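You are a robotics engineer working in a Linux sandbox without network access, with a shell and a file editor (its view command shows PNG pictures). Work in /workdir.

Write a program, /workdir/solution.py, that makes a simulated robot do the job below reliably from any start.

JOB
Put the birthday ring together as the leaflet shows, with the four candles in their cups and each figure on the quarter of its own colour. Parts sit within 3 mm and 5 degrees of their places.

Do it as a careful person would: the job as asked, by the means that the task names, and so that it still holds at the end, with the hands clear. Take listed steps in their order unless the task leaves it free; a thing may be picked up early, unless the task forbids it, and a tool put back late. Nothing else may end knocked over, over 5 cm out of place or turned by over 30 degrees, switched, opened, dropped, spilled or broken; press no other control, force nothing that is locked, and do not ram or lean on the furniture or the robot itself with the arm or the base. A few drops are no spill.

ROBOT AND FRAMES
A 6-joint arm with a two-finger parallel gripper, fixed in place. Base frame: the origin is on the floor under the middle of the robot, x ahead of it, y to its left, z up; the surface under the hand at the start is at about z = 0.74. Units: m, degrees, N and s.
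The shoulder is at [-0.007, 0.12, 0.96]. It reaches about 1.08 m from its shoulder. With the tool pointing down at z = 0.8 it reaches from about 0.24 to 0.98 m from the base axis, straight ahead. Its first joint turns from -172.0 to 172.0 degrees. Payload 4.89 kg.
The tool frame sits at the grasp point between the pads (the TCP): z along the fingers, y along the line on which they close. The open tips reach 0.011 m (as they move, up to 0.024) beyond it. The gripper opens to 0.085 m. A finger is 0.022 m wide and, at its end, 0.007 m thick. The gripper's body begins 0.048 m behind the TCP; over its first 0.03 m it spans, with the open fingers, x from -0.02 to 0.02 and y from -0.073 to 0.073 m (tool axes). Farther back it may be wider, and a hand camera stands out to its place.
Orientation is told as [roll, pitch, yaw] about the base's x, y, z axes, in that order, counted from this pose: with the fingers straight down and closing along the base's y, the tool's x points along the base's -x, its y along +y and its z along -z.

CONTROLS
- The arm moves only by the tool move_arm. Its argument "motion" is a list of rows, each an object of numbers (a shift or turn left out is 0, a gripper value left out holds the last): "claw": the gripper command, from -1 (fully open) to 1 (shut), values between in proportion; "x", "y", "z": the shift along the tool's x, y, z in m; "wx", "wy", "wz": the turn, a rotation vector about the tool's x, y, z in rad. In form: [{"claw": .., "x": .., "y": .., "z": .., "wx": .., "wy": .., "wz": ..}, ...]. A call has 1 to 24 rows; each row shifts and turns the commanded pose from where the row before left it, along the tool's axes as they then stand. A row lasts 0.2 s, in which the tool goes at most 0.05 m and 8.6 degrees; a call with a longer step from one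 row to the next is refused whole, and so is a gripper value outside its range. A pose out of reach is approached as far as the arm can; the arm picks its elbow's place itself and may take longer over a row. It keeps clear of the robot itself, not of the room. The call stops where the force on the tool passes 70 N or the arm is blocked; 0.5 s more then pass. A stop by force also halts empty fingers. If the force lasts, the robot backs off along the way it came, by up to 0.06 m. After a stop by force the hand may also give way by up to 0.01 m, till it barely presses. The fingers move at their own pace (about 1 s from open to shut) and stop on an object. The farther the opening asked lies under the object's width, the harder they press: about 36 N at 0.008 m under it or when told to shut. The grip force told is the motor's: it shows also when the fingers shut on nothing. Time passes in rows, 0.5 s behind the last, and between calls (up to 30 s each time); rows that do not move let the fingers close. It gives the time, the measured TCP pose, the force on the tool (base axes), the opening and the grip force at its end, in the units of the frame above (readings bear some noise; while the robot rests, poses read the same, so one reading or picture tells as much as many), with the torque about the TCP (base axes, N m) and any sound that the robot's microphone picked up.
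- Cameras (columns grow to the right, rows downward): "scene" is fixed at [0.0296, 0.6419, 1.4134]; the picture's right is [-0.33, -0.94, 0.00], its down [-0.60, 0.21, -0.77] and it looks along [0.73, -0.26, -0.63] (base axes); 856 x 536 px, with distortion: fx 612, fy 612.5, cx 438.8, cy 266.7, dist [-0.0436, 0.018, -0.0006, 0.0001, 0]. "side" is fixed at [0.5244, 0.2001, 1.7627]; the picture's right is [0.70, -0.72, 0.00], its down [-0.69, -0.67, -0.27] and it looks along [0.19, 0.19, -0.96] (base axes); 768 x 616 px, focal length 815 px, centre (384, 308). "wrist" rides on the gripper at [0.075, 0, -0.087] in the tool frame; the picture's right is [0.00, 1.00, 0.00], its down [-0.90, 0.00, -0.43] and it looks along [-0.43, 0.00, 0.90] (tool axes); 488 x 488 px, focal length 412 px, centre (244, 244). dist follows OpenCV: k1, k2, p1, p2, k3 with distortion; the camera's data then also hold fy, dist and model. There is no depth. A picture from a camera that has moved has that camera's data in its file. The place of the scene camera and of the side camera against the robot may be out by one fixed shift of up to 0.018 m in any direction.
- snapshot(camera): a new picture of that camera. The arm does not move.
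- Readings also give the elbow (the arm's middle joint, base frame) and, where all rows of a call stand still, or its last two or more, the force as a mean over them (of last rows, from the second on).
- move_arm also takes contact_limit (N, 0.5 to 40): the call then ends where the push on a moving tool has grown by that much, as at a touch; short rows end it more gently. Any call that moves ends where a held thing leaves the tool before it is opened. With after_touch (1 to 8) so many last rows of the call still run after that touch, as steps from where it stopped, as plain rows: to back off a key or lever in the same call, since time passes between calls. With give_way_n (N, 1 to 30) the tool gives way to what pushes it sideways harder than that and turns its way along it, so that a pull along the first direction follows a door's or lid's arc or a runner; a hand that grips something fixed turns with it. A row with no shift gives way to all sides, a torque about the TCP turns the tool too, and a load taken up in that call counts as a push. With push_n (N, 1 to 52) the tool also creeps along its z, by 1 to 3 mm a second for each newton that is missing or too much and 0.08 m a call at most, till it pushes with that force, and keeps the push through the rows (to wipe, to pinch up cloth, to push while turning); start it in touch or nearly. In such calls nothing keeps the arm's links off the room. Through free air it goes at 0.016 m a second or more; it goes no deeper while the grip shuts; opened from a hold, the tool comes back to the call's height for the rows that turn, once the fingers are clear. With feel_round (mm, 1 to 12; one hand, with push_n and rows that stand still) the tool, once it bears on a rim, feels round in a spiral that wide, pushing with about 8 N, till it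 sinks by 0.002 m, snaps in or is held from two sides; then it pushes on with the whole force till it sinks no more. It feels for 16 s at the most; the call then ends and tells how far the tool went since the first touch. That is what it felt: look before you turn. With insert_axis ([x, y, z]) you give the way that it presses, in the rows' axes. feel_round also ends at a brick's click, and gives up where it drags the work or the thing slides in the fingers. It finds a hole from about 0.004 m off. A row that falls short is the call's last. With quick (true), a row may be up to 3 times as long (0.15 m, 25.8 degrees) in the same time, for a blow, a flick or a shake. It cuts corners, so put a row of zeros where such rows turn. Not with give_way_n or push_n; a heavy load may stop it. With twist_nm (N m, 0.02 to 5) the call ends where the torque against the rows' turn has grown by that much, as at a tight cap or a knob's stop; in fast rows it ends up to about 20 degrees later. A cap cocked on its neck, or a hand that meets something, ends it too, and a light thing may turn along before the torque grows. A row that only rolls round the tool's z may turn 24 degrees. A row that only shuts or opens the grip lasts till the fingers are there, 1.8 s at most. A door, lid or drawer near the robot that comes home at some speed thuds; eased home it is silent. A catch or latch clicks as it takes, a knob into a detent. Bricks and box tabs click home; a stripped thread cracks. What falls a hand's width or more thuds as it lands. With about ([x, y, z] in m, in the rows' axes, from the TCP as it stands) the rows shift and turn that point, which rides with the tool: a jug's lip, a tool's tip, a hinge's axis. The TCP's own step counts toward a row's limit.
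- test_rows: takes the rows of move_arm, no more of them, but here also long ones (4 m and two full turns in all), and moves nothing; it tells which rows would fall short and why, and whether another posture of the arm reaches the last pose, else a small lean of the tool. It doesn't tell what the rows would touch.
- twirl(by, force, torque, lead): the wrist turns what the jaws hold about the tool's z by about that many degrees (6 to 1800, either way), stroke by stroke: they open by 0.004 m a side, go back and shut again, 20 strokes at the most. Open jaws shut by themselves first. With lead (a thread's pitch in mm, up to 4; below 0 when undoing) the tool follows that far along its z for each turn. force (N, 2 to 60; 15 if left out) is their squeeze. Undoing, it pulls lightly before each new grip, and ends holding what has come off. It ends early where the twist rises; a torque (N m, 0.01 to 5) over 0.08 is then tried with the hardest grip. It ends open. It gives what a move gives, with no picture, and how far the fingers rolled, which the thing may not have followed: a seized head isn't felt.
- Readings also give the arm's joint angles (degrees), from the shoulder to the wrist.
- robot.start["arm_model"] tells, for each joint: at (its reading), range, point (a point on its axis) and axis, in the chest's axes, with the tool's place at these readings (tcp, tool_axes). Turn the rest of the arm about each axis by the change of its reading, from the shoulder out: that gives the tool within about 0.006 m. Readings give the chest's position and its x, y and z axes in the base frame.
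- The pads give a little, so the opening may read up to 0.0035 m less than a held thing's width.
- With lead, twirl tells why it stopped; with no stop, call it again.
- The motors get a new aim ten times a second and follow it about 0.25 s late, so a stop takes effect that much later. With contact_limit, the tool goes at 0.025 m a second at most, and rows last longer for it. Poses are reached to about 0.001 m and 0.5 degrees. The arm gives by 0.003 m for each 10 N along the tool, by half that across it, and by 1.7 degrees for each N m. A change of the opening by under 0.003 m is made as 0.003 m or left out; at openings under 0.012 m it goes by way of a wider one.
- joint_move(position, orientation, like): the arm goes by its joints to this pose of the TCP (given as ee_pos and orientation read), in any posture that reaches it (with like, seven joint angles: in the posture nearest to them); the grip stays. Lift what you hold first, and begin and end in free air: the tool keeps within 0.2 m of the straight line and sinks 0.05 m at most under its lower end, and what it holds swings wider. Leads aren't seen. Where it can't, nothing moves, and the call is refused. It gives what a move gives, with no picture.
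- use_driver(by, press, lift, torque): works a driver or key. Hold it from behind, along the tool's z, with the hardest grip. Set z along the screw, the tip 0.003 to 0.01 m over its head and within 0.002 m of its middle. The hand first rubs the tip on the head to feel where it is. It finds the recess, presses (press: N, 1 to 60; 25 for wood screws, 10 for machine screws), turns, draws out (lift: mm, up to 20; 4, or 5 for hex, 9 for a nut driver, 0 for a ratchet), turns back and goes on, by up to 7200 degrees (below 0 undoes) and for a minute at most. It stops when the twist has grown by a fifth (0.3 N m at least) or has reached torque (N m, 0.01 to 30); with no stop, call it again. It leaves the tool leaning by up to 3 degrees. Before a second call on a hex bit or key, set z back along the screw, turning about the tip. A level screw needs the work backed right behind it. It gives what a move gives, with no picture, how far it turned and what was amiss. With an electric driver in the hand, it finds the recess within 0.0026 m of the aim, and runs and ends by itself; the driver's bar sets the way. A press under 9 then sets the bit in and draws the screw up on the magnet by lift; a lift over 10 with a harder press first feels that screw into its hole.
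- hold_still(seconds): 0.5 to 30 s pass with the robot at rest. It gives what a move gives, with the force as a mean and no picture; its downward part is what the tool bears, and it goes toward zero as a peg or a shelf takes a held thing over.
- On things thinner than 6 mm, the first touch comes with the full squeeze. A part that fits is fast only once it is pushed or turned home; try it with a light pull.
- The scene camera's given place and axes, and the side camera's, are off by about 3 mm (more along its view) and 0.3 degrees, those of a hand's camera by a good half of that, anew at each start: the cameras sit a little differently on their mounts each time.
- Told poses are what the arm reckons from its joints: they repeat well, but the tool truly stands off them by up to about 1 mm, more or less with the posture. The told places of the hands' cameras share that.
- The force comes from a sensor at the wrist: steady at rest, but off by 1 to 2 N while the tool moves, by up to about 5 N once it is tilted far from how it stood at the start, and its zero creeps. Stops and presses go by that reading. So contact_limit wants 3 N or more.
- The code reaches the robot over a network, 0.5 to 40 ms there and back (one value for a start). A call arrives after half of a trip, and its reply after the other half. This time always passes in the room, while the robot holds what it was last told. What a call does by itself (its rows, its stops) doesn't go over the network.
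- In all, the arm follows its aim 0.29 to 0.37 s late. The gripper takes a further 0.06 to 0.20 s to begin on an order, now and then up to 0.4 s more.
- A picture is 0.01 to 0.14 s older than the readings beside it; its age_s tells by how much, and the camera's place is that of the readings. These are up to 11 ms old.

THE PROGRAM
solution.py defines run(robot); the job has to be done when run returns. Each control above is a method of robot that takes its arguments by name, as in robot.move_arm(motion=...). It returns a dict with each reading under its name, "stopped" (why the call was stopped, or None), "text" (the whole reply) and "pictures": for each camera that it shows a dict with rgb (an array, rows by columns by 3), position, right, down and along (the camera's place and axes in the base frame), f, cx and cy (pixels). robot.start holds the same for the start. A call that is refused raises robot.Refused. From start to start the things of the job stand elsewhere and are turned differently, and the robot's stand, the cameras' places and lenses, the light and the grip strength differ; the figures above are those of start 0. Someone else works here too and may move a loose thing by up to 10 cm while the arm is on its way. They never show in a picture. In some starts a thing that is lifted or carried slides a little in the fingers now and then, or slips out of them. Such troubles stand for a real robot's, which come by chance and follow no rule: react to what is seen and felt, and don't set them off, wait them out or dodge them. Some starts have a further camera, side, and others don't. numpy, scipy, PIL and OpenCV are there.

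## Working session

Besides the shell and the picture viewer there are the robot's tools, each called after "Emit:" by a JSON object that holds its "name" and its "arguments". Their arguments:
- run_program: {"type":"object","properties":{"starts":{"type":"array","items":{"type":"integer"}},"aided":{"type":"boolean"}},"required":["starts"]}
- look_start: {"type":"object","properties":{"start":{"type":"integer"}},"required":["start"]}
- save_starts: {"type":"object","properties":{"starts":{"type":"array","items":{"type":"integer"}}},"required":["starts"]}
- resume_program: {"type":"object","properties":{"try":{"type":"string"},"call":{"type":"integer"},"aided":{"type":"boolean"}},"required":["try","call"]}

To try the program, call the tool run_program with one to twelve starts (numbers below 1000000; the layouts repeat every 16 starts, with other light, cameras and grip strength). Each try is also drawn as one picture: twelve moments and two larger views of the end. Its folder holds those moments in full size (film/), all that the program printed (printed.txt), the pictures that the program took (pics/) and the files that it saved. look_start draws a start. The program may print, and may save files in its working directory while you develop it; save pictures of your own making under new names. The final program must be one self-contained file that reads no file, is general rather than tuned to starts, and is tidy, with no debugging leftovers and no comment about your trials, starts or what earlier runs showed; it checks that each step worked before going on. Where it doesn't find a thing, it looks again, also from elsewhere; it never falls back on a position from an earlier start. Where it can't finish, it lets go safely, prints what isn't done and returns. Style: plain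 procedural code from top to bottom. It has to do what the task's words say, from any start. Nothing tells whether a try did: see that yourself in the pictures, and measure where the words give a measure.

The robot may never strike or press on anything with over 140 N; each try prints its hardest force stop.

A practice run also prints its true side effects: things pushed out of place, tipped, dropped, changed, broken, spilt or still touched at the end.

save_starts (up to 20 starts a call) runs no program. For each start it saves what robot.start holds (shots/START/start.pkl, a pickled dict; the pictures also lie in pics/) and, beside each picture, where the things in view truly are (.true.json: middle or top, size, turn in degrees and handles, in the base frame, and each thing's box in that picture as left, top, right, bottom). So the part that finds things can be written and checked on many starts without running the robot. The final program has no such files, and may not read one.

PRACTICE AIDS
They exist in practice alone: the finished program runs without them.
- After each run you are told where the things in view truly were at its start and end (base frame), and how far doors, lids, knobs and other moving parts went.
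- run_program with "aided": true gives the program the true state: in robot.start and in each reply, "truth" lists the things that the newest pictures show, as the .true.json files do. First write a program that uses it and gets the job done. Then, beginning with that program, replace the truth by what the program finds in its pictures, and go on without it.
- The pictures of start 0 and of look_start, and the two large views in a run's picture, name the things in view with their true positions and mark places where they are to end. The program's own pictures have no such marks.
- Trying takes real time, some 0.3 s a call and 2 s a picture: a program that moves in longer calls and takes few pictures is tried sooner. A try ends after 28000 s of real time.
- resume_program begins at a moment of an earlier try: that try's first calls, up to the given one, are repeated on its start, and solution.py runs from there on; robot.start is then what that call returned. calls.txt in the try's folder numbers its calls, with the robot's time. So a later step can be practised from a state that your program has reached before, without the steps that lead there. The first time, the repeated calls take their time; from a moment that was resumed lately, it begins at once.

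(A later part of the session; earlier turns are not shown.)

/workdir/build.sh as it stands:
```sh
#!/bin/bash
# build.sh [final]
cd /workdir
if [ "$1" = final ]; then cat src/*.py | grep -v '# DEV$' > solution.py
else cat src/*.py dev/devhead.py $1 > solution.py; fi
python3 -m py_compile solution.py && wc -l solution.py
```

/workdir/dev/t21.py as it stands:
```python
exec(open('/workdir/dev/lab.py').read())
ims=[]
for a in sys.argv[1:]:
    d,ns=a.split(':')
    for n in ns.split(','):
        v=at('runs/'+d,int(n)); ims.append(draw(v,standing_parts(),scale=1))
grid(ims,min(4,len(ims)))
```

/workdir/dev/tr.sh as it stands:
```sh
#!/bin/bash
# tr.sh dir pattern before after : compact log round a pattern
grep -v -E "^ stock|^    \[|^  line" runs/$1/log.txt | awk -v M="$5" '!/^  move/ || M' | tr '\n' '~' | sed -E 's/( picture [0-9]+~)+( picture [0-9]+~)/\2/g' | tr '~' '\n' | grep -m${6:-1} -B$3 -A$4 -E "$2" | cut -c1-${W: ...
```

```bash
cd /workdir && cp -r src keep/src_017 && grep -E "STEP \('cup|DROP|TROUBLE|examined|gripped|stock cup.*(False|None) None" runs/017_start25/log.txt | sed -n 5,40p | cut -c1-200; echo; W=200 dev/tr.sh 017_start9 "not free" 9 6 1; echo; W=200 dev/tr.sh 017_start13 "did not come" 12 6 1
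```

```text
  gripped [  0.1  -26.02  24.43] 0.0512
  examined cup p [0.7084 0.6196 0.7528] tilt 66.0 yaw 41.72 0.82 TRUE err [-0.3 -0.  -0.6] tilt 66 yaw -39.0
STEP ('cup', 'red') cup p [0.7084 0.6196 0.7528] tilt 66.0 yaw 41.72 cost 2.18 (0, 5, 0) False seat [0.6828 0.2695 0.762 ] time 289.5 16
  gripped [27.44 -0.38 27.85] 0.0169
 stock cup p [0.3191 0.4386 0.7528] tilt 65.6 yaw 52.22 None None 0.80 TRUE err [-0.5 -0.1 -0.6] tilt 66 yaw -28.0
 stock cup p [0.3195 0.4386 0.7529] tilt 65.2 yaw 51.81 None None 0.80 TRUE err [-0.1 -0.2 -0.5] tilt 66 yaw -28.0
  examined cup p [0.3188 0.4389 0.7525] tilt 65.8 yaw 52.88 0.83 TRUE err [-0.7  0.1 -0.9] tilt 66 yaw -28.0
STEP ('cup', 'red') cup p [0.3188 0.4389 0.7525] tilt 65.8 yaw 52.88 cost 1.07 (0, -45, 0) True seat [0.6837 0.2689 0.762 ] time 408.3 20
  gripped [11.55 -0.07 42.46] 0.0172
STEP ('cup', 'yellow') cup p [0.6221 0.5325 0.759 ] tilt 0.0 yaw 26.23 cost 0.01 (45, 0, 0) True seat [0.5761 0.3387 0.762 ] time 441.4 21
  gripped [-0.28  0.27 41.65] 0.0172
STEP ('cup', 'green') cup p [0.5767 0.4869 0.759 ] tilt 0.0 yaw 155.39 cost 0.01 (45, 0, 0) True seat [0.5075 0.2315 0.762 ] time 473.7 22
  gripped [ 0.25 -0.2  42.25] 0.0172
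DROP ('cup', 'green') 0.6 [0.534 0.334 0.868]
TROUBLE the cup slipped out of the fingers 495.0
STEP ('cup', 'green') cup p [0.5315 0.4417 0.759 ] tilt 0.0 yaw -161.27 cost 0.01 (45, 0, 0) True seat [0.5072 0.2317 0.762 ] time 651.8 29
  gripped [ 0.05 -0.34 41.86] 0.0172
TROUBLE there was no part in sight for the cup on the blue quarter 763.1
 stock cup p [0.5305 0.3309 0.7768] tilt 16.4 yaw 12.42 False None 0.48 TRUE err [-4.8 -2.2  0.8] tilt 0 yaw -44.0
TROUBLE there was no part in sight for the cup on the blue quarter 848.0
  examined cup p [0.5342 0.3329 0.776 ] tilt 0.8 yaw -66.72 0.82 TRUE err [-0.8 -0.1 -0. ] tilt 0 yaw -44.0
STEP ('cup', 'blue') cup p [0.5342 0.3329 0.776 ] tilt 0.8 yaw -66.72 cost 0.00 (30, 0, 0) True seat [0.6141 0.1618 0.762 ] time 869.0 36
  gripped [ 0.08 -0.35 41.95] 0.0169
  gripped [-0.13 -0.85 49.47] 0.0372
  gripped [-0.29 -0.72 42.18] 0.032
  gripped [-0.3  -0.95 36.85] 0.0356
DROP ('spruce', 'green') 0.9 [0.583 0.161 0.863]
TROUBLE the spruce slipped out of the fingers 1000.3
  examined spruce p [0.5806 0.1603 0.7757] tilt 0.9 yaw 137.66 0.88 TRUE err [-0.6 -0.5  0.3] tilt 0 yaw -45.0
  gripped [ 0.05  0.27 39.74] 0.0356
  gripped [-1.17  0.4  42.65] 0.0317
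  gripped [ 0.63  0.27 75.15] 0.0117
  gripped [-0.04 -0.21 74.65] 0.0117
DROP ('candle', 'yellow') 0.0 [0.886 0.269 0.868]
TROUBLE the candle slipped out of the fingers 1147.6
  gripped [ 0.64  0.17 73.96] 0.012

  move 3 {} t 429.4 [0.5622 0.3426 0.8367] [0.0, -15.1, 109.1] err [-0.09 -0.05 -0.49] [ 0.09  0.03 -0.19] F [-0.1, -0.4, -0.2] [0.05, 0.02, 0.01] w 0.0848 0.1 mean force: [0.09, -0.24, -0.22]
 picture 78
  examined cup p [0.5494 0.3755 0.7529] tilt 64.2 yaw 169.76 0.86 TRUE err [ 0.3  0.4 -0.6] tilt 66 yaw 89.0
STEP ('cup', 'yellow') cup p [0.5494 0.3755 0.7529] tilt 64.2 yaw 169.76 cost 4.27 (180, 30, 0) True seat [0.5775 0.3396 0.762 ] time 429.4 25
  move 23 {} t 436.4 [0.4941 0.3853 0.8298] [0.1, -30.3, -10.4] err [ 0.2  -0.2  -0.05] [ 0.03 -0.31 -0.11] F [-0.5, 0.0, -0.2] [0.0, -0.08, 0.03] w 0.06 0.1 mean force: [-0.51, -0.14, -0.15]
 picture 79
  refit cup p [0.5492 0.3756 0.7526] tilt 64.8 yaw 169.55 share 0.95 seen 114 moved [-0.17  0.08 -0.23] TRUE err [ 0.2  0.4 -0.8] tilt 66 yaw 89.0
  move 1 {} t 438.0 [0.5057 0.3838 0.807 ] [0.1, -30.3, -10.4] err [-0.29  0.17 -0.84] [ 0.03 -0.31  0.1 ] F [-1.2, -0.1, -0.3] [0.01, -0.18, 0.06] w 0.0328 0.1 
  move 11 {'contact_limit': 5} t 441.1 [0.5247 0.3792 0.7751] [0.1, -30.3, -10.5] err [-0.96 -0.8   1.9 ] [ 0.03 -0.31 -0.  ] F [0.2, -0.7, 1.1] [-0.06, -0.15, -0.03] w 0.0328 0.1 stopped in row 11: t
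TROUBLE the cup was not free for the fingers 441.1
  move 6 {} t 443.0 [0.4924 0.386  0.8307] [0.1, -30.3, -10.4] err [-0.29 -0.08 -0.56] [ 0.03 -0.31  0.1 ] F [-1.1, 0.4, -0.3] [-0.03, -0.17, 0.0] w 0.0328 0.1 
  move 13 {} t 447.1 [0.5046 0.3451 0.9441] [-0.1, 0.1, 34.4] err [-0.86  0.1   0.31] [-0.14  0.03  0.09] F [-0.1, 0.4, 0.3] [-0.08, 0.01, 0.01] w 0.0851 0.1 mean force: [-0.41, 0.02, -0.27]
 picture 80
  move 16 {} t 451.0 [0.4687 0.4333 0.923 ] [0.1, -15.2, -35.6] err [-0.36 -0.33 -0.53] [-0.04 -0.22  0.12] F [0.2, 0.6, 0.2] [-0.08, 0.03, 0.0] w 0.0851 0.1 mean force: [-0.19, 0.51, -0.04]
 picture 81
  move 24 {} t 456.6 [0.5741 0.2783 0.924 ] [-0.1, -14.8, 104.4] err [-0.71 -0.47  0.47] [-0.17 -0.14  0.06] F [0.0, 0.0, 0.2] [-0.03, 0.03, 0.01] w 0.0851 0.1 mean force: [-0.04, -0.2, -0.13]

 picture 76
  examined cup p [0.5971 0.3333 0.7546] tilt 0.5 yaw -135.59 0.95 TRUE err [-0.9  0.3  0.5] tilt 0 yaw -118.0
STEP ('cup', 'blue') cup p [0.5971 0.3333 0.7546] tilt 0.5 yaw -135.59 cost 0.10 (345, 0, 0) True seat [0.5777 0.2722 0.762 ] time 432.9 17
  move 23 {} t 439.4 [0.5966 0.3329 0.8475] [0.2, -0.4, -15.0] err [ 0.03  0.11 -0.2 ] [-0.24 -0.1  -0.  ] F [-0.2, -0.2, -0.2] [0.04, -0.04, 0.0] w 0.0604 0.1 mean force: [0.03, -0.25, -0.18]
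 picture 77
  refit cup p [0.5966 0.3334 0.7549] tilt 0.5 yaw -146.65 share 1.00 seen 105 moved [-0.52  0.11  0.29] TRUE err [-1.4  0.4  0.8] tilt 0 yaw -118.0
  move 1 {} t 441.1 [0.5956 0.3327 0.8229] [0.2, -0.4, -15.0] err [-0.48 -0.39 -0.09] [-0.2 -0.  -0. ] F [0.3, 0.1, 0.5] [0.0, 0.04, 0.0] w 0.0332 0.0 
  move 10 {'contact_limit': 5} t 443.9 [0.5966 0.3331 0.7834] [0.2, -0.5, -15.1] err [ 0.22 -0.19  0.41] [-0.22 -0.1  -0.1 ] F [-0.4, 0.7, 2.1] [-0.07, -0.01, 0.0] w 0.0332 0.1 
 picture 78
  refit cup p [0.5965 0.3334 0.7551] tilt 0.5 yaw -153.43 share 0.53 seen 200 moved [-0.09  0.01  0.24] TRUE err [-1.5  0.4  1. ] tilt 0 yaw -118.0
  move 1 {} t 445.3 [0.5965 0.3333 0.782 ] [0.2, -0.5, -15.1] err [ 0.12  0.01 -0.99] [-0.22 -0.1  -0.1 ] F [0.3, 0.2, 0.3] [-0.03, 0.04, 0.0] w 0.0088 0.2 mean force: [-0.02, 0.17, 0.67]
  move 1 {} t 446.6 [0.5965 0.3333 0.782 ] [0.2, -0.5, -15.1] err [ 0.12  0.01 -0.99] [-0.22 -0.1  -0.1 ] F [-0.1, 0.1, 0.4] [-0.01, -0.02, 0.01] w 0.0328 0.0 mean force: [0.12, 0.04, 0.29]
TROUBLE the cup did not come between the fingers 446.6
  move 6 {} t 448.5 [0.5963 0.3331 0.8475] [0.2, -0.5, -15.1] err [ 0.41  0.14 -0.49] [-0.22 -0.1  -0.1 ] F [0.0, 0.0, -0.7] [0.0, -0.01, 0.0] w 0.0328 0.0 
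  move 12 {} t 452.5 [0.5493 0.3068 0.9427] [0.0, -0.1, 29.2] err [-0.   -0.25 -1.15] [ 0.05 -0.09 -0.  ] F [0.2, 0.8, -0.5] [-0.09, 0.02, 0.01] w 0.0848 0.1 mean force: [-0.11, 0.42, -0.36]
 picture 79
  move 16 {} t 456.5 [0.5201 0.3986 0.9227] [0.1, -15.1, -40.7] err [-0.85 -0.06 -0.88] [ 0.01 -0.14  0.12] F [0.0, 0.1, 0.1] [0.0, 0.02, 0.0] w 0.0848 0.1 mean force: [0.04, 0.07, 0.18]
 picture 80
  move 24 {} t 462.2 [0.6124 0.2344 0.9229] [-0.2, -14.8, 99.4] err [-0.09 -0.5  -0.68] [-0.17 -0.22  0.14] F [0.2, -0.2, 0.6] [0.0, 0.0, 0.0] w 0.0848 0.1 mean force: [-0.22, -0.34, 0.69]
```

```bash
cd /workdir && python3 dev/t21.py 017_start13:77,78,79 017_start9:79 017_start25:$(grep -n -A12 "DROP ('cup" runs/017_start25/log.txt | grep -m2 picture | awk '{print $NF}' | paste -sd,) ; grep -A22 "did not come" runs/017_start13/log.txt | grep -E "examined|STEP|stock cup" | cut -c1-200;  grep -A60 "did not come" runs/017_start13/log.txt | grep -E "examined|STEP" | cut -c1-200; echo; W=220 dev/tr.sh 017_start13 "did not go home" 14 12
```

```text
  examined cup p [0.5463 0.3651 0.7543] tilt 0.1 yaw -156.29 0.94 TRUE err [-0.7  0.1  0.2] tilt 0 yaw -113.0
STEP ('cup', 'blue') cup p [0.5463 0.3651 0.7543] tilt 0.1 yaw -156.29 cost 0.01 (30, 0, 0) True seat [0.5778 0.2719 0.762 ] time 482.3 20

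STEP ('candle', 'blue') candle p [0.6806 0.3122 0.759 ] tilt 0.0 yaw 174.31 cost 0.02 (15, 0, 0) True seat [0.5779 0.2724 0.766 ] time 924.8 35
 picture 150
  refit candle p [0.6791 0.3119 0.759 ] tilt 0.0 yaw 176.73 share 0.72 seen 178 moved [-1.54 -0.25 -0.  ] TRUE err [-2.9 -0.1  4. ] tilt 0 yaw -38.0
 picture 151
  refit candle p [0.6791 0.3119 0.759 ] tilt 0.0 yaw 173.19 share 0.53 seen 351 moved [-0.    0.01 -0.  ] TRUE err [-2.9 -0.1  4. ] tilt 0 yaw -38.0
  gripped [ 0.05 -0.03 75.05] 0.0116
 picture 152
  in hand candle kept 0.84 seen 88 [ 0.07  0.18 75.05] [-0.13  0.    0.  ] TRUE err [-1.1 -0.6  4. ] tilt 0 yaw 44.0 | free 0.83 [ 0.9   0.22 73.15] [-0.33  1.24  0.02] apart 4.4 
  ring share 0.94 seen 553 [[1.0, -0.9], [1.3, 0.1], [0.3, 0.4], [0.0, -0.6]]
 picture 153
  ring share 0.94 seen 854 [[-0.0, -0.0], [-0.0, -0.0], [-0.0, -0.0], [-0.0, -0.0]]
  refit cup p [0.5779 0.2721 0.762 ] tilt 0.0 yaw -88.31 share 1.00 seen 207 moved [0.1  0.05 0.  ] TRUE err [-1.1  0.1 -0.1] tilt 0 yaw -45.0
SET candle 4 left [ 0.13 -0.19  3.59] F [-0.1 -0.1  1. ]
SET candle 10 left [ 0.23 -0.29  3.59] F [0.1 0.  1. ]
TROUBLE the candle did not go home 960.4
 picture 154
  in hand candle kept 0.84 seen 88 [ 0.08  0.26 75.04] [-0.09 -0.    0.  ] TRUE err [-1.2 -1.   3.6] tilt 0 yaw 44.0 | free 0.87 [ 1.05  0.32 72.84] [-0.46  1.63  0.02] apart 5.5 
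  ring share 0.94 seen 566 [[-0.3, -0.0], [-0.4, -0.3], [-0.1, -0.4], [-0.1, -0.1]]
 picture 155
  gauged [0.9775280898876404, 1.0] [-1.45  0.29 78.83] TRUE err [-1.1 -0.   0.1] tilt 0 yaw 44.0
 picture 156
  ring share 0.94 seen 861 [[0.1, -0.1], [0.1, -0.0], [0.0, -0.0], [0.0, -0.0]]
  refit cup p [0.5779 0.2723 0.762 ] tilt 0.0 yaw -82.21 share 1.00 seen 206 moved [-0.01  0.44  0.  ] TRUE err [-1.1  0.3 -0.1] tilt 0 yaw -44.0
SET candle 4 left [0.95 0.02 0.02] F [0.2 0.  0.5]
 picture 157
  ring share 0.94 seen 473 [[0.3, -0.5], [0.3, -0.3], [0.1, -0.3], [0.1, -0.5]]
  seat candle p [0.5783 0.2718 0.7663] tilt 0.5 yaw 27.50 share 0.99 seen 166 [ 0.43 -0.08  0.3 ] TRUE err [-0.4 -0.1  0.3] tilt 0 yaw 44.0
```

View /workdir/v/a.png

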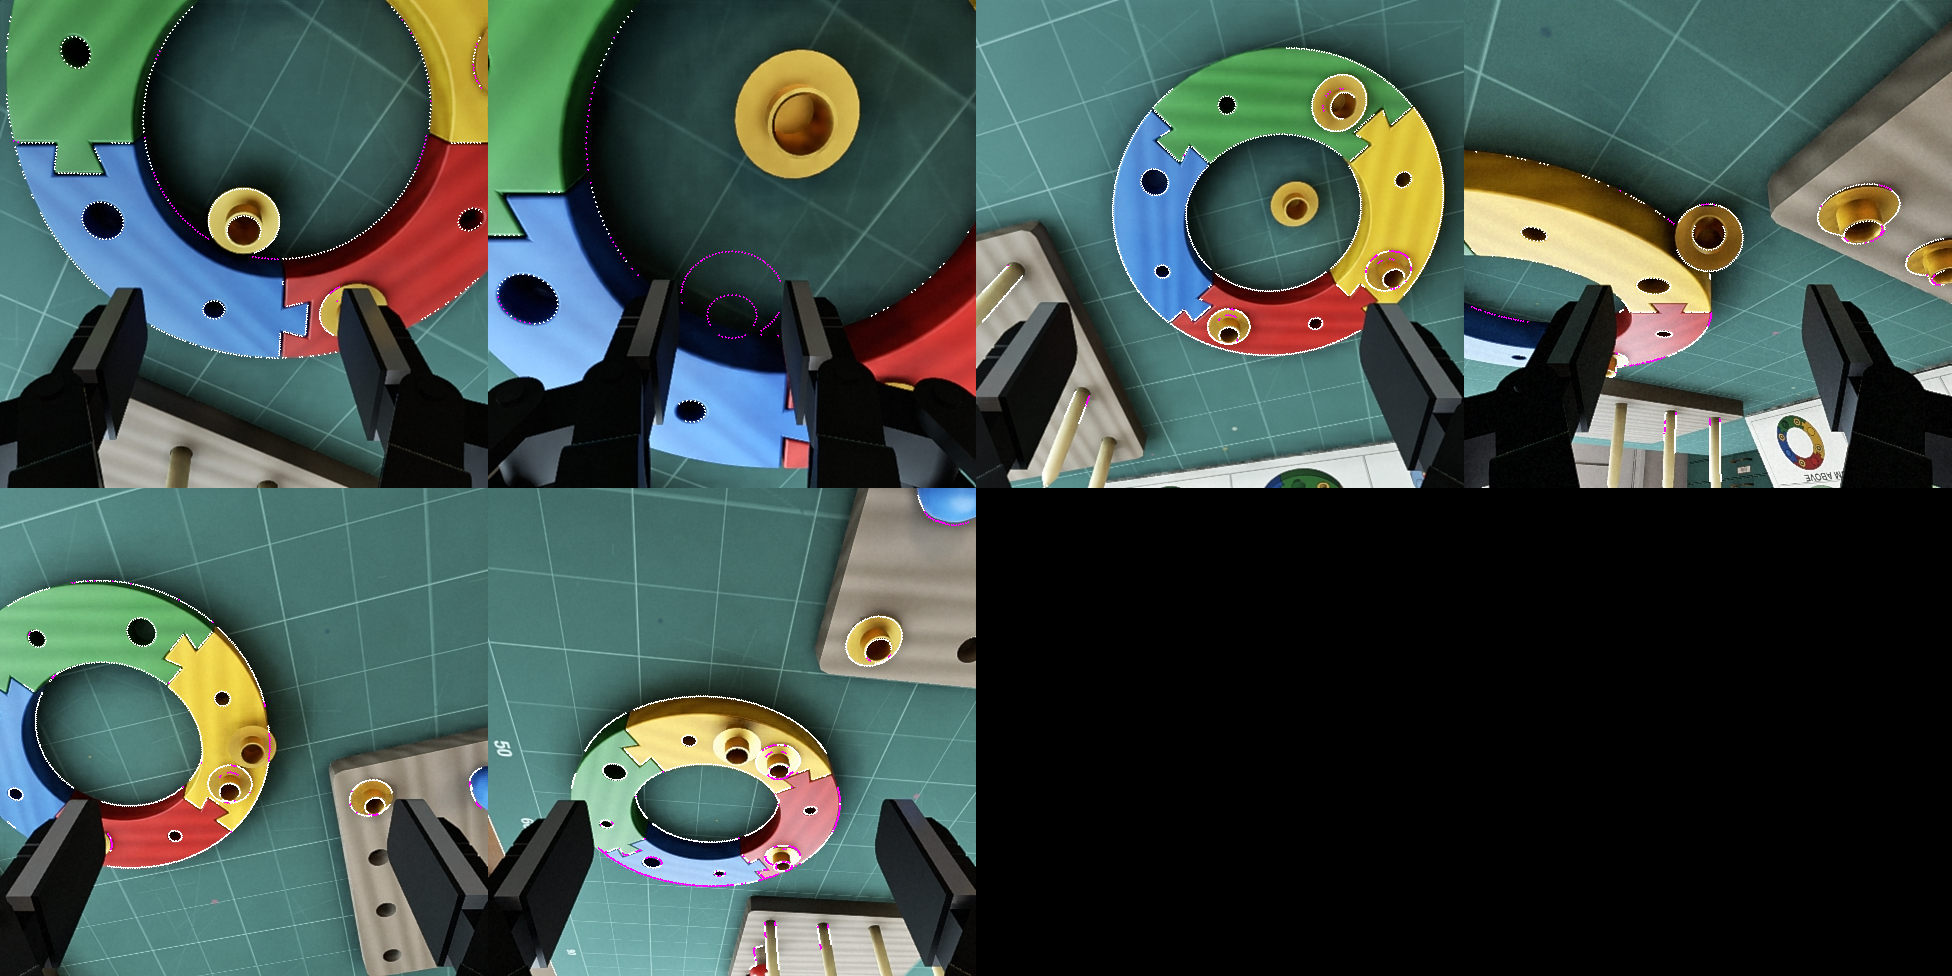

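```bash
cd /workdir && ./build.sh && df -h . | tail -1 && du -sh runs
```

```text
1955 solution.py
/dev/vda        252G  3.8G   78G   5% /
2.2G	runs
```

Emit:
{"name": "run_program", "arguments": {"starts": [200,201,202,203,204,205,206,207,208,209,210,211], "aided": true}}

```text
start 200: the program ran to its end; ended at 774 s after 428 calls; force stops 0; side effects: none; picture: runs/018_start200/film.png
truly, at the start (base frame, m): ring quarter middle [0.739, 0.412, 0.751], turned -42.0 degrees; candle cup middle [0.461, 0.443, 0.758], turned -45.0 degrees; birthday candle middle [0.727, 0.179, 0.794], turned -43.0 degrees; wooden toadstool middle [0.651, 0.028, 0.755], turned 86.0 degrees; ring quarter middle [0.432, 0.594, 0.77], turned -45.0 degrees; candle cup middle [0.506, 0.488, 0.758], turned -45.0 degrees; birthday candle middle [0.77, 0.226, 0.794], turned -43.0 degrees; wooden beehive middle [0.342, 0.568, 0.771], turned -45.0 degrees; ring quarter middle [0.912, 0.191, 0.77], turned -43.0 degrees; candle cup middle [0.552, 0.533, 0.758], turned -45.0 degrees; birthday candle middle [0.813, 0.273, 0.794], turned -43.0 degrees; wooden spruce middle [0.853, 0.068, 0.782], turned -43.0 degrees; ring quarter middle [0.495, 0.658, 0.77], turned -45.0 degrees; candle cup middle [0.597, 0.578, 0.758], turned -45.0 degrees; birthday candle middle [0.857, 0.32, 0.794], turned -43.0 degrees; wooden egg middle [0.402, 0.508, 0.772], turned -45.0 degrees
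truly, at the end (base frame, m): ring quarter middle [0.61, 0.346, 0.751], turned -40.0 degrees; candle cup middle [0.6, 0.203, 0.761], turned 29.0 degrees; birthday candle middle [0.638, 0.326, 0.801], turned -29.0 degrees; wooden toadstool middle [0.585, 0.37, 0.776], turned -97.0 degrees; ring quarter middle [0.495, 0.336, 0.751], turned 50.0 degrees; candle cup middle [0.477, 0.241, 0.761], turned -63.0 degrees; birthday candle middle [0.516, 0.365, 0.801], turned -121.0 degrees; wooden beehive middle [0.471, 0.311, 0.774], turned -125.0 degrees; ring quarter middle [0.505, 0.221, 0.751], turned 140.0 degrees; candle cup middle [0.516, 0.364, 0.761], turned -154.0 degrees; birthday candle middle [0.477, 0.241, 0.801], turned -30.0 degrees; wooden spruce middle [0.53, 0.197, 0.785], turned 31.0 degrees; ring quarter middle [0.62, 0.231, 0.751], turned -130.0 degrees; candle cup middle [0.638, 0.326, 0.761], turned -61.0 degrees; birthday candle middle [0.6, 0.203, 0.801], turned 62.0 degrees; wooden egg middle [0.644, 0.256, 0.776], turned 74.0 degrees
Trouble: the blue quarter did not go home.
Trouble: the blue quarter did not go home.
The ring is finished.

start 201: the program ran to its end; ended at 908 s after 505 calls; force stops 0; side effects: none; picture: runs/018_start201/film.png
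truly, at the start (base frame, m): ring quarter middle [0.772, 0.427, 0.751], turned -56.0 degrees; candle cup middle [0.532, 0.443, 0.758], turned -45.0 degrees; birthday candle middle [0.796, 0.178, 0.794], turned -45.0 degrees; wooden toadstool middle [0.854, 0.126, 0.773], turned -45.0 degrees; ring quarter middle [0.502, 0.594, 0.77], turned -45.0 degrees; candle cup middle [0.577, 0.488, 0.758], turned -45.0 degrees; birthday candle middle [0.841, 0.223, 0.794], turned -45.0 degrees; wooden beehive middle [0.412, 0.568, 0.771], turned -45.0 degrees; ring quarter middle [0.982, 0.183, 0.77], turned -45.0 degrees; candle cup middle [0.622, 0.533, 0.758], turned -45.0 degrees; birthday candle middle [0.887, 0.269, 0.794], turned -45.0 degrees; wooden spruce middle [0.918, 0.062, 0.782], turned -45.0 degrees; ring quarter middle [0.566, 0.658, 0.77], turned -45.0 degrees; candle cup middle [0.708, 0.619, 0.753], turned -39.0 degrees; birthday candle middle [0.932, 0.314, 0.794], turned -45.0 degrees; wooden egg middle [0.472, 0.508, 0.772], turned -45.0 degrees
truly, at the end (base frame, m): ring quarter middle [0.664, 0.295, 0.751], turned -58.0 degrees; candle cup middle [0.608, 0.164, 0.761], turned 9.0 degrees; birthday candle middle [0.506, 0.239, 0.801], turned -52.0 degrees; wooden toadstool middle [0.648, 0.326, 0.776], turned 174.0 degrees; ring quarter middle [0.552, 0.322, 0.751], turned 31.0 degrees; candle cup middle [0.505, 0.239, 0.761], turned -81.0 degrees; birthday candle middle [0.684, 0.267, 0.801], turned -52.0 degrees; wooden beehive middle [0.521, 0.307, 0.774], turned -140.0 degrees; ring quarter middle [0.526, 0.211, 0.751], turned 122.0 degrees; candle cup middle [0.581, 0.342, 0.761], turned -172.0 degrees; birthday candle middle [0.581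, 0.343, 0.801], turned -142.0 degrees; wooden spruce middle [0.542, 0.18, 0.785], turned 9.0 degrees; ring quarter middle [0.637, 0.184, 0.751], turned -149.0 degrees; candle cup middle [0.684, 0.267, 0.761], turned -59.0 degrees; birthday candle middle [0.608, 0.165, 0.801], turned 39.0 degrees; wooden egg middle [0.668, 0.2, 0.776], turned 54.0 degrees
Trouble: the blue quarter did not go home.
Trouble: the blue quarter did not go home.
The ring is finished.

start 202: the program ran to its end; ended at 741 s after 416 calls; force stops 0; side effects: none; picture: runs/018_start202/film.png
truly, at the start (base frame, m): ring quarter middle [0.643, 0.531, 0.751], turned -62.0 degrees; candle cup middle [0.39, 0.513, 0.758], turned -45.0 degrees; birthday candle middle [0.641, 0.266, 0.794], turned -43.0 degrees; wooden toadstool middle [0.701, 0.215, 0.773], turned -43.0 degrees; ring quarter middle [0.361, 0.665, 0.77], turned -45.0 degrees; candle cup middle [0.436, 0.559, 0.758], turned -45.0 degrees; birthday candle middle [0.685, 0.312, 0.794], turned -43.0 degrees; wooden beehive middle [0.271, 0.639, 0.771], turned -45.0 degrees; ring quarter middle [0.827, 0.277, 0.77], turned -43.0 degrees; candle cup middle [0.481, 0.604, 0.758], turned -45.0 degrees; birthday candle middle [0.729, 0.359, 0.794], turned -43.0 degrees; wooden spruce middle [0.767, 0.154, 0.782], turned -43.0 degrees; ring quarter middle [0.425, 0.729, 0.77], turned -45.0 degrees; candle cup middle [0.526, 0.649, 0.758], turned -45.0 degrees; birthday candle middle [0.772, 0.406, 0.794], turned -43.0 degrees; wooden egg middle [0.331, 0.578, 0.772], turned -45.0 degrees
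truly, at the end (base frame, m): ring quarter middle [0.611, 0.461, 0.751], turned -64.0 degrees; candle cup middle [0.545, 0.335, 0.761], turned -12.0 degrees; birthday candle middle [0.545, 0.335, 0.801], turned 21.0 degrees; wooden toadstool middle [0.599, 0.493, 0.776], turned 172.0 degrees; ring quarter middle [0.504, 0.498, 0.751], turned 26.0 degrees; candle cup middle [0.45, 0.419, 0.761], turned -87.0 degrees; birthday candle middle [0.45, 0.419, 0.801], turned -70.0 degrees; wooden beehive middle [0.472, 0.485, 0.774], turned -146.0 degrees; ring quarter middle [0.467, 0.389, 0.751], turned 116.0 degrees; candle cup middle [0.534, 0.515, 0.761], turned -176.0 degrees; birthday candle middle [0.534, 0.515, 0.801], turned -159.0 degrees; wooden spruce middle [0.48, 0.357, 0.785], turned -10.0 degrees; ring quarter middle [0.574, 0.352, 0.751], turned -154.0 degrees; candle cup middle [0.629, 0.431, 0.761], turned 94.0 degrees; birthday candle middle [0.63, 0.431, 0.801], turned 112.0 degrees; wooden egg middle [0.606, 0.366, 0.776], turned 34.0 degrees
Trouble: the red quarter is not where it was.
The ring is finished.

start 203: the program ran to its end; ended at 719 s after 398 calls; force stops 0; side effects: none; picture: runs/018_start203/film.png
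truly, at the start (base frame, m): ring quarter middle [0.693, 0.532, 0.751], turned -54.0 degrees; candle cup middle [0.457, 0.512, 0.758], turned -42.0 degrees; birthday candle middle [0.721, 0.247, 0.794], turned -48.0 degrees; wooden toadstool middle [0.777, 0.193, 0.773], turned -48.0 degrees; ring quarter middle [0.419, 0.662, 0.77], turned -42.0 degrees; candle cup middle [0.5, 0.56, 0.758], turned -42.0 degrees; birthday candle middle [0.768, 0.291, 0.794], turned -48.0 degrees; wooden beehive middle [0.331, 0.631, 0.771], turned -42.0 degrees; ring quarter middle [0.907, 0.244, 0.77], turned -48.0 degrees; candle cup middle [0.542, 0.608, 0.758], turned -42.0 degrees; birthday candle middle [0.816, 0.334, 0.794], turned -48.0 degrees; wooden spruce middle [0.837, 0.126, 0.782], turned -48.0 degrees; ring quarter middle [0.479, 0.729, 0.77], turned -42.0 degrees; candle cup middle [0.632, 0.662, 0.754], turned -142.0 degrees; birthday candle middle [0.863, 0.377, 0.794], turned -48.0 degrees; wooden egg middle [0.394, 0.574, 0.772], turned -42.0 degrees
truly, at the end (base frame, m): ring quarter middle [0.585, 0.36, 0.751], turned -54.0 degrees; candle cup middle [0.497, 0.401, 0.761], turned -160.0 degrees; birthday candle middle [0.608, 0.334, 0.801], turned -50.0 degrees; wooden toadstool middle [0.567, 0.39, 0.776], turned 178.0 degrees; ring quarter middle [0.471, 0.379, 0.751], turned 36.0 degrees; candle cup middle [0.431, 0.292, 0.761], turned -72.0 degrees; birthday candle middle [0.498, 0.401, 0.801], turned -139.0 degrees; wooden beehive middle [0.442, 0.361, 0.774], turned -133.0 degrees; ring quarter middle [0.453, 0.266, 0.751], turned 126.0 degrees; candle cup middle [0.54, 0.225, 0.761], turned 24.0 degrees; birthday candle middle [0.54, 0.225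, 0.801], turned 41.0 degrees; wooden spruce middle [0.471, 0.236, 0.785], turned -3.0 degrees; ring quarter middle [0.566, 0.247, 0.751], turned -144.0 degrees; candle cup middle [0.608, 0.334, 0.761], turned -175.0 degrees; birthday candle middle [0.431, 0.293, 0.801], turned -63.0 degrees; wooden egg middle [0.596, 0.266, 0.776], turned 46.0 degrees
The ring is finished.

start 204: the program ran to its end; ended at 754 s after 429 calls; force stops 0; side effects: none; picture: runs/018_start204/film.png
truly, at the start (base frame, m): ring quarter middle [0.777, 0.42, 0.751], turned -30.0 degrees; candle cup middle [0.567, 0.407, 0.758], turned -45.0 degrees; birthday candle middle [0.832, 0.143, 0.794], turned -45.0 degrees; wooden toadstool middle [0.751, -0.018, 0.755], turned -17.0 degrees; ring quarter middle [0.538, 0.559, 0.77], turned -45.0 degrees; candle cup middle [0.612, 0.452, 0.758], turned -45.0 degrees; birthday candle middle [0.877, 0.188, 0.794], turned -45.0 degrees; wooden beehive middle [0.448, 0.532, 0.771], turned -45.0 degrees; ring quarter middle [1.017, 0.147, 0.77], turned -45.0 degrees; candle cup middle [0.658, 0.498, 0.758], turned -45.0 degrees; birthday candle middle [0.922, 0.233, 0.794], turned -45.0 degrees; wooden spruce middle [0.953, 0.027, 0.782], turned -45.0 degrees; ring quarter middle [0.601, 0.623, 0.77], turned -45.0 degrees; candle cup middle [0.703, 0.543, 0.758], turned -45.0 degrees; birthday candle middle [0.967, 0.279, 0.794], turned -45.0 degrees; wooden egg middle [0.508, 0.472, 0.772], turned -45.0 degrees
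truly, at the end (base frame, m): ring quarter middle [0.669, 0.289, 0.751], turned -31.0 degrees; candle cup middle [0.7, 0.274, 0.761], turned 142.0 degrees; birthday candle middle [0.573, 0.291, 0.801], turned -113.0 degrees; wooden toadstool middle [0.641, 0.309, 0.776], turned -132.0 degrees; ring quarter middle [0.558, 0.261, 0.751], turned 60.0 degrees; candle cup middle [0.573, 0.292, 0.761], turned -128.0 degrees; birthday candle middle [0.7, 0.273, 0.801], turned 158.0 degrees; wooden beehive middle [0.538, 0.232, 0.774], turned -99.0 degrees; ring quarter middle [0.587, 0.149, 0.751], turned 150.0 degrees; candle cup middle [0.556, 0.164, 0.761], turned -39.0 degrees; birthday candle middle [0.555, 0.164, 0.801], turned -23.0 degrees; wooden spruce middle [0.615, 0.129, 0.785], turned 36.0 degrees; ring quarter middle [0.697, 0.178, 0.751], turned -120.0 degrees; candle cup middle [0.683, 0.147, 0.761], turned 37.0 degrees; birthday candle middle [0.682, 0.147, 0.801], turned 66.0 degrees; wooden egg middle [0.717, 0.206, 0.776], turned 82.0 degrees
Trouble: the blue quarter does not sit home.
The ring is finished.

start 205: the program ran to its end; ended at 718 s after 422 calls; force stops 0; side effects: none; picture: runs/018_start205/film.png
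truly, at the start (base frame, m): ring quarter middle [0.665, 0.473, 0.751], turned -60.0 degrees; candle cup middle [0.421, 0.483, 0.758], turned -47.0 degrees; birthday candle middle [0.693, 0.21, 0.794], turned -46.0 degrees; wooden toadstool middle [0.75, 0.156, 0.773], turned -46.0 degrees; ring quarter middle [0.397, 0.636, 0.77], turned -47.0 degrees; candle cup middle [0.468, 0.526, 0.758], turned -47.0 degrees; birthday candle middle [0.739, 0.254, 0.794], turned -46.0 degrees; wooden beehive middle [0.306, 0.613, 0.771], turned -47.0 degrees; ring quarter middle [0.879, 0.211, 0.77], turned -46.0 degrees; candle cup middle [0.515, 0.57, 0.758], turned -47.0 degrees; birthday candle middle [0.785, 0.299, 0.794], turned -46.0 degrees; wooden spruce middle [0.813, 0.092, 0.782], turned -46.0 degrees; ring quarter middle [0.464, 0.697, 0.77], turned -47.0 degrees; candle cup middle [0.562, 0.613, 0.758], turned -47.0 degrees; birthday candle middle [0.831, 0.343, 0.794], turned -46.0 degrees; wooden egg middle [0.364, 0.55, 0.772], turned -47.0 degrees
truly, at the end (base frame, m): ring quarter middle [0.634, 0.404, 0.751], turned -60.0 degrees; candle cup middle [0.578, 0.273, 0.761], turned 6.0 degrees; birthday candle middle [0.654, 0.375, 0.801], turned -52.0 degrees; wooden toadstool middle [0.619, 0.435, 0.776], turned 174.0 degrees; ring quarter middle [0.524, 0.432, 0.751], turned 31.0 degrees; candle cup middle [0.476, 0.35, 0.761], turned -85.0 degrees; birthday candle middle [0.552, 0.452, 0.801], turned -142.0 degrees; wooden beehive middle [0.493, 0.417, 0.774], turned -145.0 degrees; ring quarter middle [0.495, 0.321, 0.751], turned 121.0 degrees; candle cup middle [0.552, 0.452, 0.761], turned -174.0 degrees; birthday candle middle [0.475, 0.35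, 0.801], turned -54.0 degrees; wooden spruce middle [0.511, 0.291, 0.785], turned 7.0 degrees; ring quarter middle [0.606, 0.293, 0.751], turned -149.0 degrees; candle cup middle [0.653, 0.375, 0.761], turned -84.0 degrees; birthday candle middle [0.577, 0.273, 0.801], turned 22.0 degrees; wooden egg middle [0.637, 0.309, 0.776], turned 36.0 degrees
Trouble: the blue quarter did not go home.
Trouble: the blue quarter did not go home.
The ring is finished.

start 206: the program ran to its end; ended at 835 s after 470 calls; force stops 0; side effects: none; picture: runs/018_start206/film.png
truly, at the start (base frame, m): ring quarter middle [0.783, 0.48, 0.751], turned -71.0 degrees; candle cup middle [0.524, 0.517, 0.758], turned -43.0 degrees; birthday candle middle [0.794, 0.256, 0.794], turned -44.0 degrees; wooden toadstool middle [0.706, 0.098, 0.755], turned 141.0 degrees; ring quarter middle [0.49, 0.668, 0.77], turned -43.0 degrees; candle cup middle [0.568, 0.564, 0.758], turned -43.0 degrees; birthday candle middle [0.838, 0.302, 0.794], turned -44.0 degrees; wooden beehive middle [0.4, 0.638, 0.771], turned -43.0 degrees; ring quarter middle [0.98, 0.264, 0.77], turned -44.0 degrees; candle cup middle [0.611, 0.61, 0.758], turned -43.0 degrees; birthday candle middle [0.882, 0.348, 0.794], turned -44.0 degrees; wooden spruce middle [0.918, 0.142, 0.782], turned -44.0 degrees; ring quarter middle [0.551, 0.733, 0.77], turned -43.0 degrees; candle cup middle [0.655, 0.657, 0.758], turned -43.0 degrees; birthday candle middle [0.927, 0.394, 0.794], turned -44.0 degrees; wooden egg middle [0.462, 0.58, 0.772], turned -43.0 degrees
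truly, at the end (base frame, m): ring quarter middle [0.662, 0.341, 0.751], turned -75.0 degrees; candle cup middle [0.574, 0.23, 0.761], turned -6.0 degrees; birthday candle middle [0.674, 0.308, 0.801], turned 115.0 degrees; wooden toadstool middle [0.656, 0.375, 0.776], turned 122.0 degrees; ring quarter middle [0.564, 0.397, 0.751], turned 15.0 degrees; candle cup middle [0.597, 0.409, 0.761], turned 175.0 degrees; birthday candle middle [0.596, 0.41, 0.801], turned -156.0 degrees; wooden beehive middle [0.53, 0.391, 0.774], turned -155.0 degrees; ring quarter middle [0.507, 0.299, 0.751], turned 105.0 degrees; candle cup middle [0.674, 0.308, 0.761], turned 85.0 degrees; birthday candle middle [0.495, 0.33, 0.801], turned -67.0 degrees; wooden spruce middle [0.514, 0.264, 0.785], turned -22.0 degrees; ring quarter middle [0.606, 0.242, 0.751], turned -165.0 degrees; candle cup middle [0.495, 0.331, 0.761], turned -96.0 degrees; birthday candle middle [0.574, 0.23, 0.801], turned 9.0 degrees; wooden egg middle [0.64, 0.248, 0.776], turned 41.0 degrees
Trouble: the red quarter did not come between the fingers.
The ring is finished.

start 207: the program ran to its end; ended at 689 s after 381 calls; force stops 0; side effects: none; picture: runs/018_start207/film.png
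truly, at the start (base frame, m): ring quarter middle [0.713, 0.456, 0.751], turned -32.0 degrees; candle cup middle [0.427, 0.477, 0.758], turned -43.0 degrees; birthday candle middle [0.686, 0.223, 0.794], turned -47.0 degrees; wooden toadstool middle [0.742, 0.169, 0.773], turned -47.0 degrees; ring quarter middle [0.393, 0.628, 0.77], turned -43.0 degrees; candle cup middle [0.471, 0.524, 0.758], turned -43.0 degrees; birthday candle middle [0.733, 0.267, 0.794], turned -47.0 degrees; wooden beehive middle [0.303, 0.598, 0.771], turned -43.0 degrees; ring quarter middle [0.872, 0.221, 0.77], turned -47.0 degrees; candle cup middle [0.514, 0.571, 0.758], turned -43.0 degrees; birthday candle middle [0.78, 0.311, 0.794], turned -47.0 degrees; wooden spruce middle [0.803, 0.103, 0.782], turned -47.0 degrees; ring quarter middle [0.454, 0.693, 0.77], turned -43.0 degrees; candle cup middle [0.558, 0.617, 0.758], turned -43.0 degrees; birthday candle middle [0.827, 0.354, 0.794], turned -47.0 degrees; wooden egg middle [0.366, 0.54, 0.772], turned -43.0 degrees
truly, at the end (base frame, m): ring quarter middle [0.603, 0.427, 0.751], turned -32.0 degrees; candle cup middle [0.614, 0.285, 0.761], turned 38.0 degrees; birthday candle middle [0.635, 0.411, 0.801], turned -27.0 degrees; wooden toadstool middle [0.576, 0.447, 0.776], turned -161.0 degrees; ring quarter middle [0.493, 0.401, 0.751], turned 58.0 degrees; candle cup middle [0.489, 0.306, 0.761], turned -52.0 degrees; birthday candle middle [0.509, 0.433, 0.801], turned -117.0 degrees; wooden beehive middle [0.472, 0.374, 0.774], turned -113.0 degrees; ring quarter middle [0.519, 0.29, 0.751], turned 148.0 degrees; candle cup middle [0.509, 0.433, 0.761], turned -143.0 degrees; birthday candle middle [0.489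, 0.306, 0.801], turned -27.0 degrees; wooden spruce middle [0.547, 0.27, 0.785], turned 34.0 degrees; ring quarter middle [0.63, 0.316, 0.751], turned -121.0 degrees; candle cup middle [0.634, 0.411, 0.761], turned -53.0 degrees; birthday candle middle [0.614, 0.285, 0.801], turned 50.0 degrees; wooden egg middle [0.65, 0.344, 0.776], turned 68.0 degrees
The ring is finished.

start 208: the program ran to its end; ended at 741 s after 405 calls; force stops 0; side effects: none; picture: runs/018_start208/film.png
truly, at the start (base frame, m): ring quarter middle [0.822, 0.441, 0.751], turned -49.0 degrees; candle cup middle [0.567, 0.478, 0.758], turned -45.0 degrees; birthday candle middle [0.801, 0.234, 0.794], turned -46.0 degrees; wooden toadstool middle [0.858, 0.181, 0.773], turned -46.0 degrees; ring quarter middle [0.538, 0.63, 0.77], turned -45.0 degrees; candle cup middle [0.612, 0.523, 0.758], turned -45.0 degrees; birthday candle middle [0.847, 0.279, 0.794], turned -46.0 degrees; wooden beehive middle [0.448, 0.603, 0.771], turned -45.0 degrees; ring quarter middle [0.987, 0.236, 0.77], turned -46.0 degrees; candle cup middle [0.658, 0.569, 0.758], turned -45.0 degrees; birthday candle middle [0.893, 0.323, 0.794], turned -46.0 degrees; wooden spruce middle [0.781, 0.127, 0.777], turned -31.0 degrees; ring quarter middle [0.601, 0.693, 0.77], turned -45.0 degrees; candle cup middle [0.703, 0.614, 0.758], turned -45.0 degrees; birthday candle middle [0.938, 0.368, 0.794], turned -46.0 degrees; wooden egg middle [0.508, 0.543, 0.772], turned -45.0 degrees
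truly, at the end (base frame, m): ring quarter middle [0.672, 0.352, 0.751], turned -48.0 degrees; candle cup middle [0.642, 0.213, 0.761], turned 20.0 degrees; birthday candle middle [0.697, 0.328, 0.801], turned -42.0 degrees; wooden toadstool middle [0.652, 0.379, 0.776], turned -175.0 degrees; ring quarter middle [0.559, 0.359, 0.751], turned 41.0 degrees; candle cup middle [0.526, 0.269, 0.761], turned -82.0 degrees; birthday candle middle [0.583, 0.384, 0.801], turned -132.0 degrees; wooden beehive middle [0.531, 0.338, 0.774], turned -129.0 degrees; ring quarter middle [0.551, 0.245, 0.751], turned 132.0 degrees; candle cup middle [0.583, 0.384, 0.761], turned -172.0 degrees; birthday candle middle [0.527, 0.269, 0.801], turned -42.0 degrees; wooden spruce middle [0.573, 0.218, 0.785], turned 17.0 degrees; ring quarter middle [0.666, 0.238, 0.751], turned -138.0 degrees; candle cup middle [0.697, 0.328, 0.761], turned -71.0 degrees; birthday candle middle [0.642, 0.213, 0.801], turned 49.0 degrees; wooden egg middle [0.694, 0.259, 0.776], turned 64.0 degrees
The ring is finished.

start 209: the program ran to its end; ended at 724 s after 395 calls; force stops 0; side effects: none; picture: runs/018_start209/film.png
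truly, at the start (base frame, m): ring quarter middle [0.8, 0.466, 0.751], turned -60.0 degrees; candle cup middle [0.567, 0.477, 0.758], turned -44.0 degrees; birthday candle middle [0.816, 0.219, 0.794], turned -44.0 degrees; wooden toadstool middle [0.875, 0.168, 0.773], turned -44.0 degrees; ring quarter middle [0.536, 0.628, 0.77], turned -44.0 degrees; candle cup middle [0.612, 0.523, 0.758], turned -44.0 degrees; birthday candle middle [0.86, 0.265, 0.794], turned -44.0 degrees; wooden beehive middle [0.446, 0.601, 0.771], turned -44.0 degrees; ring quarter middle [1.001, 0.228, 0.77], turned -44.0 degrees; candle cup middle [0.657, 0.569, 0.758], turned -44.0 degrees; birthday candle middle [0.904, 0.312, 0.794], turned -44.0 degrees; wooden spruce middle [0.94, 0.106, 0.782], turned -44.0 degrees; ring quarter middle [0.599, 0.693, 0.77], turned -44.0 degrees; candle cup middle [0.701, 0.614, 0.758], turned -44.0 degrees; birthday candle middle [0.948, 0.358, 0.794], turned -44.0 degrees; wooden egg middle [0.507, 0.542, 0.772], turned -44.0 degrees
truly, at the end (base frame, m): ring quarter middle [0.69, 0.337, 0.751], turned -61.0 degrees; candle cup middle [0.63, 0.207, 0.761], turned 7.0 degrees; birthday candle middle [0.709, 0.308, 0.801], turned -51.0 degrees; wooden toadstool middle [0.675, 0.368, 0.776], turned 174.0 degrees; ring quarter middle [0.579, 0.368, 0.751], turned 30.0 degrees; candle cup middle [0.53, 0.286, 0.761], turned -84.0 degrees; birthday candle middle [0.608, 0.388, 0.801], turned -141.0 degrees; wooden beehive middle [0.548, 0.353, 0.774], turned -142.0 degrees; ring quarter middle [0.549, 0.257, 0.751], turned 120.0 degrees; candle cup middle [0.608, 0.388, 0.761], turned -172.0 degrees; birthday candle middle [0.53, 0.286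, 0.801], turned -53.0 degrees; wooden spruce middle [0.563, 0.226, 0.785], turned 7.0 degrees; ring quarter middle [0.659, 0.227, 0.751], turned -151.0 degrees; candle cup middle [0.709, 0.308, 0.761], turned -81.0 degrees; birthday candle middle [0.629, 0.207, 0.801], turned 37.0 degrees; wooden egg middle [0.69, 0.241, 0.776], turned 53.0 degrees
The ring is finished.

start 210: the program ran to its end; ended at 740 s after 436 calls; force stops 0; side effects: none; picture: runs/018_start210/film.png
truly, at the start (base frame, m): ring quarter middle [0.609, 0.462, 0.751], turned -67.0 degrees; candle cup middle [0.39, 0.443, 0.758], turned -45.0 degrees; birthday candle middle [0.639, 0.187, 0.794], turned -45.0 degrees; wooden toadstool middle [0.697, 0.134, 0.773], turned -45.0 degrees; ring quarter middle [0.361, 0.594, 0.77], turned -45.0 degrees; candle cup middle [0.436, 0.488, 0.758], turned -45.0 degrees; birthday candle middle [0.685, 0.232, 0.794], turned -45.0 degrees; wooden beehive middle [0.271, 0.568, 0.771], turned -45.0 degrees; ring quarter middle [0.825, 0.19, 0.77], turned -45.0 degrees; candle cup middle [0.481, 0.533, 0.758], turned -45.0 degrees; birthday candle middle [0.73, 0.277, 0.794], turned -45.0 degrees; wooden spruce middle [0.571, 0.132, 0.777], turned -89.0 degrees; ring quarter middle [0.425, 0.658, 0.77], turned -45.0 degrees; candle cup middle [0.526, 0.578, 0.758], turned -45.0 degrees; birthday candle middle [0.776, 0.321, 0.794], turned -45.0 degrees; wooden egg middle [0.331, 0.508, 0.772], turned -45.0 degrees
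truly, at the end (base frame, m): ring quarter middle [0.64, 0.413, 0.751], turned -67.0 degrees; candle cup middle [0.567, 0.291, 0.761], turned 1.0 degrees; birthday candle middle [0.655, 0.382, 0.801], turned 121.0 degrees; wooden toadstool middle [0.629, 0.446, 0.776], turned 166.0 degrees; ring quarter middle [0.533, 0.456, 0.751], turned 24.0 degrees; candle cup middle [0.475, 0.379, 0.761], turned -89.0 degrees; birthday candle middle [0.564, 0.472, 0.801], turned -150.0 degrees; wooden beehive middle [0.5, 0.444, 0.774], turned -149.0 degrees; ring quarter middle [0.491, 0.349, 0.751], turned 113.0 degrees; candle cup middle [0.564, 0.472, 0.761], turned -179.0 degrees; birthday candle middle [0.475, 0.379, 0.801], turned -60.0 degrees; wooden spruce middle [0.502, 0.316, 0.785], turned -57.0 degrees; ring quarter middle [0.598, 0.307, 0.751], turned -156.0 degrees; candle cup middle [0.656, 0.382, 0.761], turned 91.0 degrees; birthday candle middle [0.567, 0.291, 0.801], turned 31.0 degrees; wooden egg middle [0.63, 0.319, 0.776], turned 32.0 degrees
The ring is finished.

start 211: the program ran to its end; ended at 719 s after 386 calls; force stops 0; side effects: none; picture: runs/018_start211/film.png
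truly, at the start (base frame, m): ring quarter middle [0.705, 0.516, 0.751], turned -52.0 degrees; candle cup middle [0.452, 0.513, 0.758], turned -47.0 degrees; birthday candle middle [0.703, 0.262, 0.794], turned -45.0 degrees; wooden toadstool middle [0.761, 0.21, 0.773], turned -45.0 degrees; ring quarter middle [0.427, 0.666, 0.77], turned -47.0 degrees; candle cup middle [0.499, 0.557, 0.758], turned -47.0 degrees; birthday candle middle [0.748, 0.308, 0.794], turned -45.0 degrees; wooden beehive middle [0.336, 0.642, 0.771], turned -47.0 degrees; ring quarter middle [0.889, 0.268, 0.77], turned -45.0 degrees; candle cup middle [0.545, 0.601, 0.758], turned -47.0 degrees; birthday candle middle [0.793, 0.353, 0.794], turned -45.0 degrees; wooden spruce middle [0.826, 0.147, 0.782], turned -45.0 degrees; ring quarter middle [0.492, 0.728, 0.77], turned -47.0 degrees; candle cup middle [0.592, 0.645, 0.758], turned -47.0 degrees; birthday candle middle [0.838, 0.399, 0.794], turned -45.0 degrees; wooden egg middle [0.394, 0.58, 0.772], turned -47.0 degrees
truly, at the end (base frame, m): ring quarter middle [0.575, 0.387, 0.751], turned -52.0 degrees; candle cup middle [0.537, 0.25, 0.761], turned 15.0 degrees; birthday candle middle [0.487, 0.425, 0.801], turned -134.0 degrees; wooden toadstool middle [0.556, 0.415, 0.776], turned -179.0 degrees; ring quarter middle [0.462, 0.4, 0.751], turned 38.0 degrees; candle cup middle [0.425, 0.312, 0.761], turned -76.0 degrees; birthday candle middle [0.537, 0.25, 0.801], turned 47.0 degrees; wooden beehive middle [0.433, 0.381, 0.774], turned -136.0 degrees; ring quarter middle [0.449, 0.287, 0.751], turned 128.0 degrees; candle cup middle [0.487, 0.424, 0.761], turned -166.0 degrees; birthday candle middle [0.425, 0.312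, 0.801], turned -58.0 degrees; wooden spruce middle [0.468, 0.258, 0.785], turned 2.0 degrees; ring quarter middle [0.562, 0.274, 0.751], turned -141.0 degrees; candle cup middle [0.599, 0.361, 0.761], turned -76.0 degrees; birthday candle middle [0.599, 0.361, 0.801], turned -58.0 degrees; wooden egg middle [0.59, 0.293, 0.776], turned 45.0 degrees
Trouble: the blue quarter was not free for the fingers.
The ring is finished.
```

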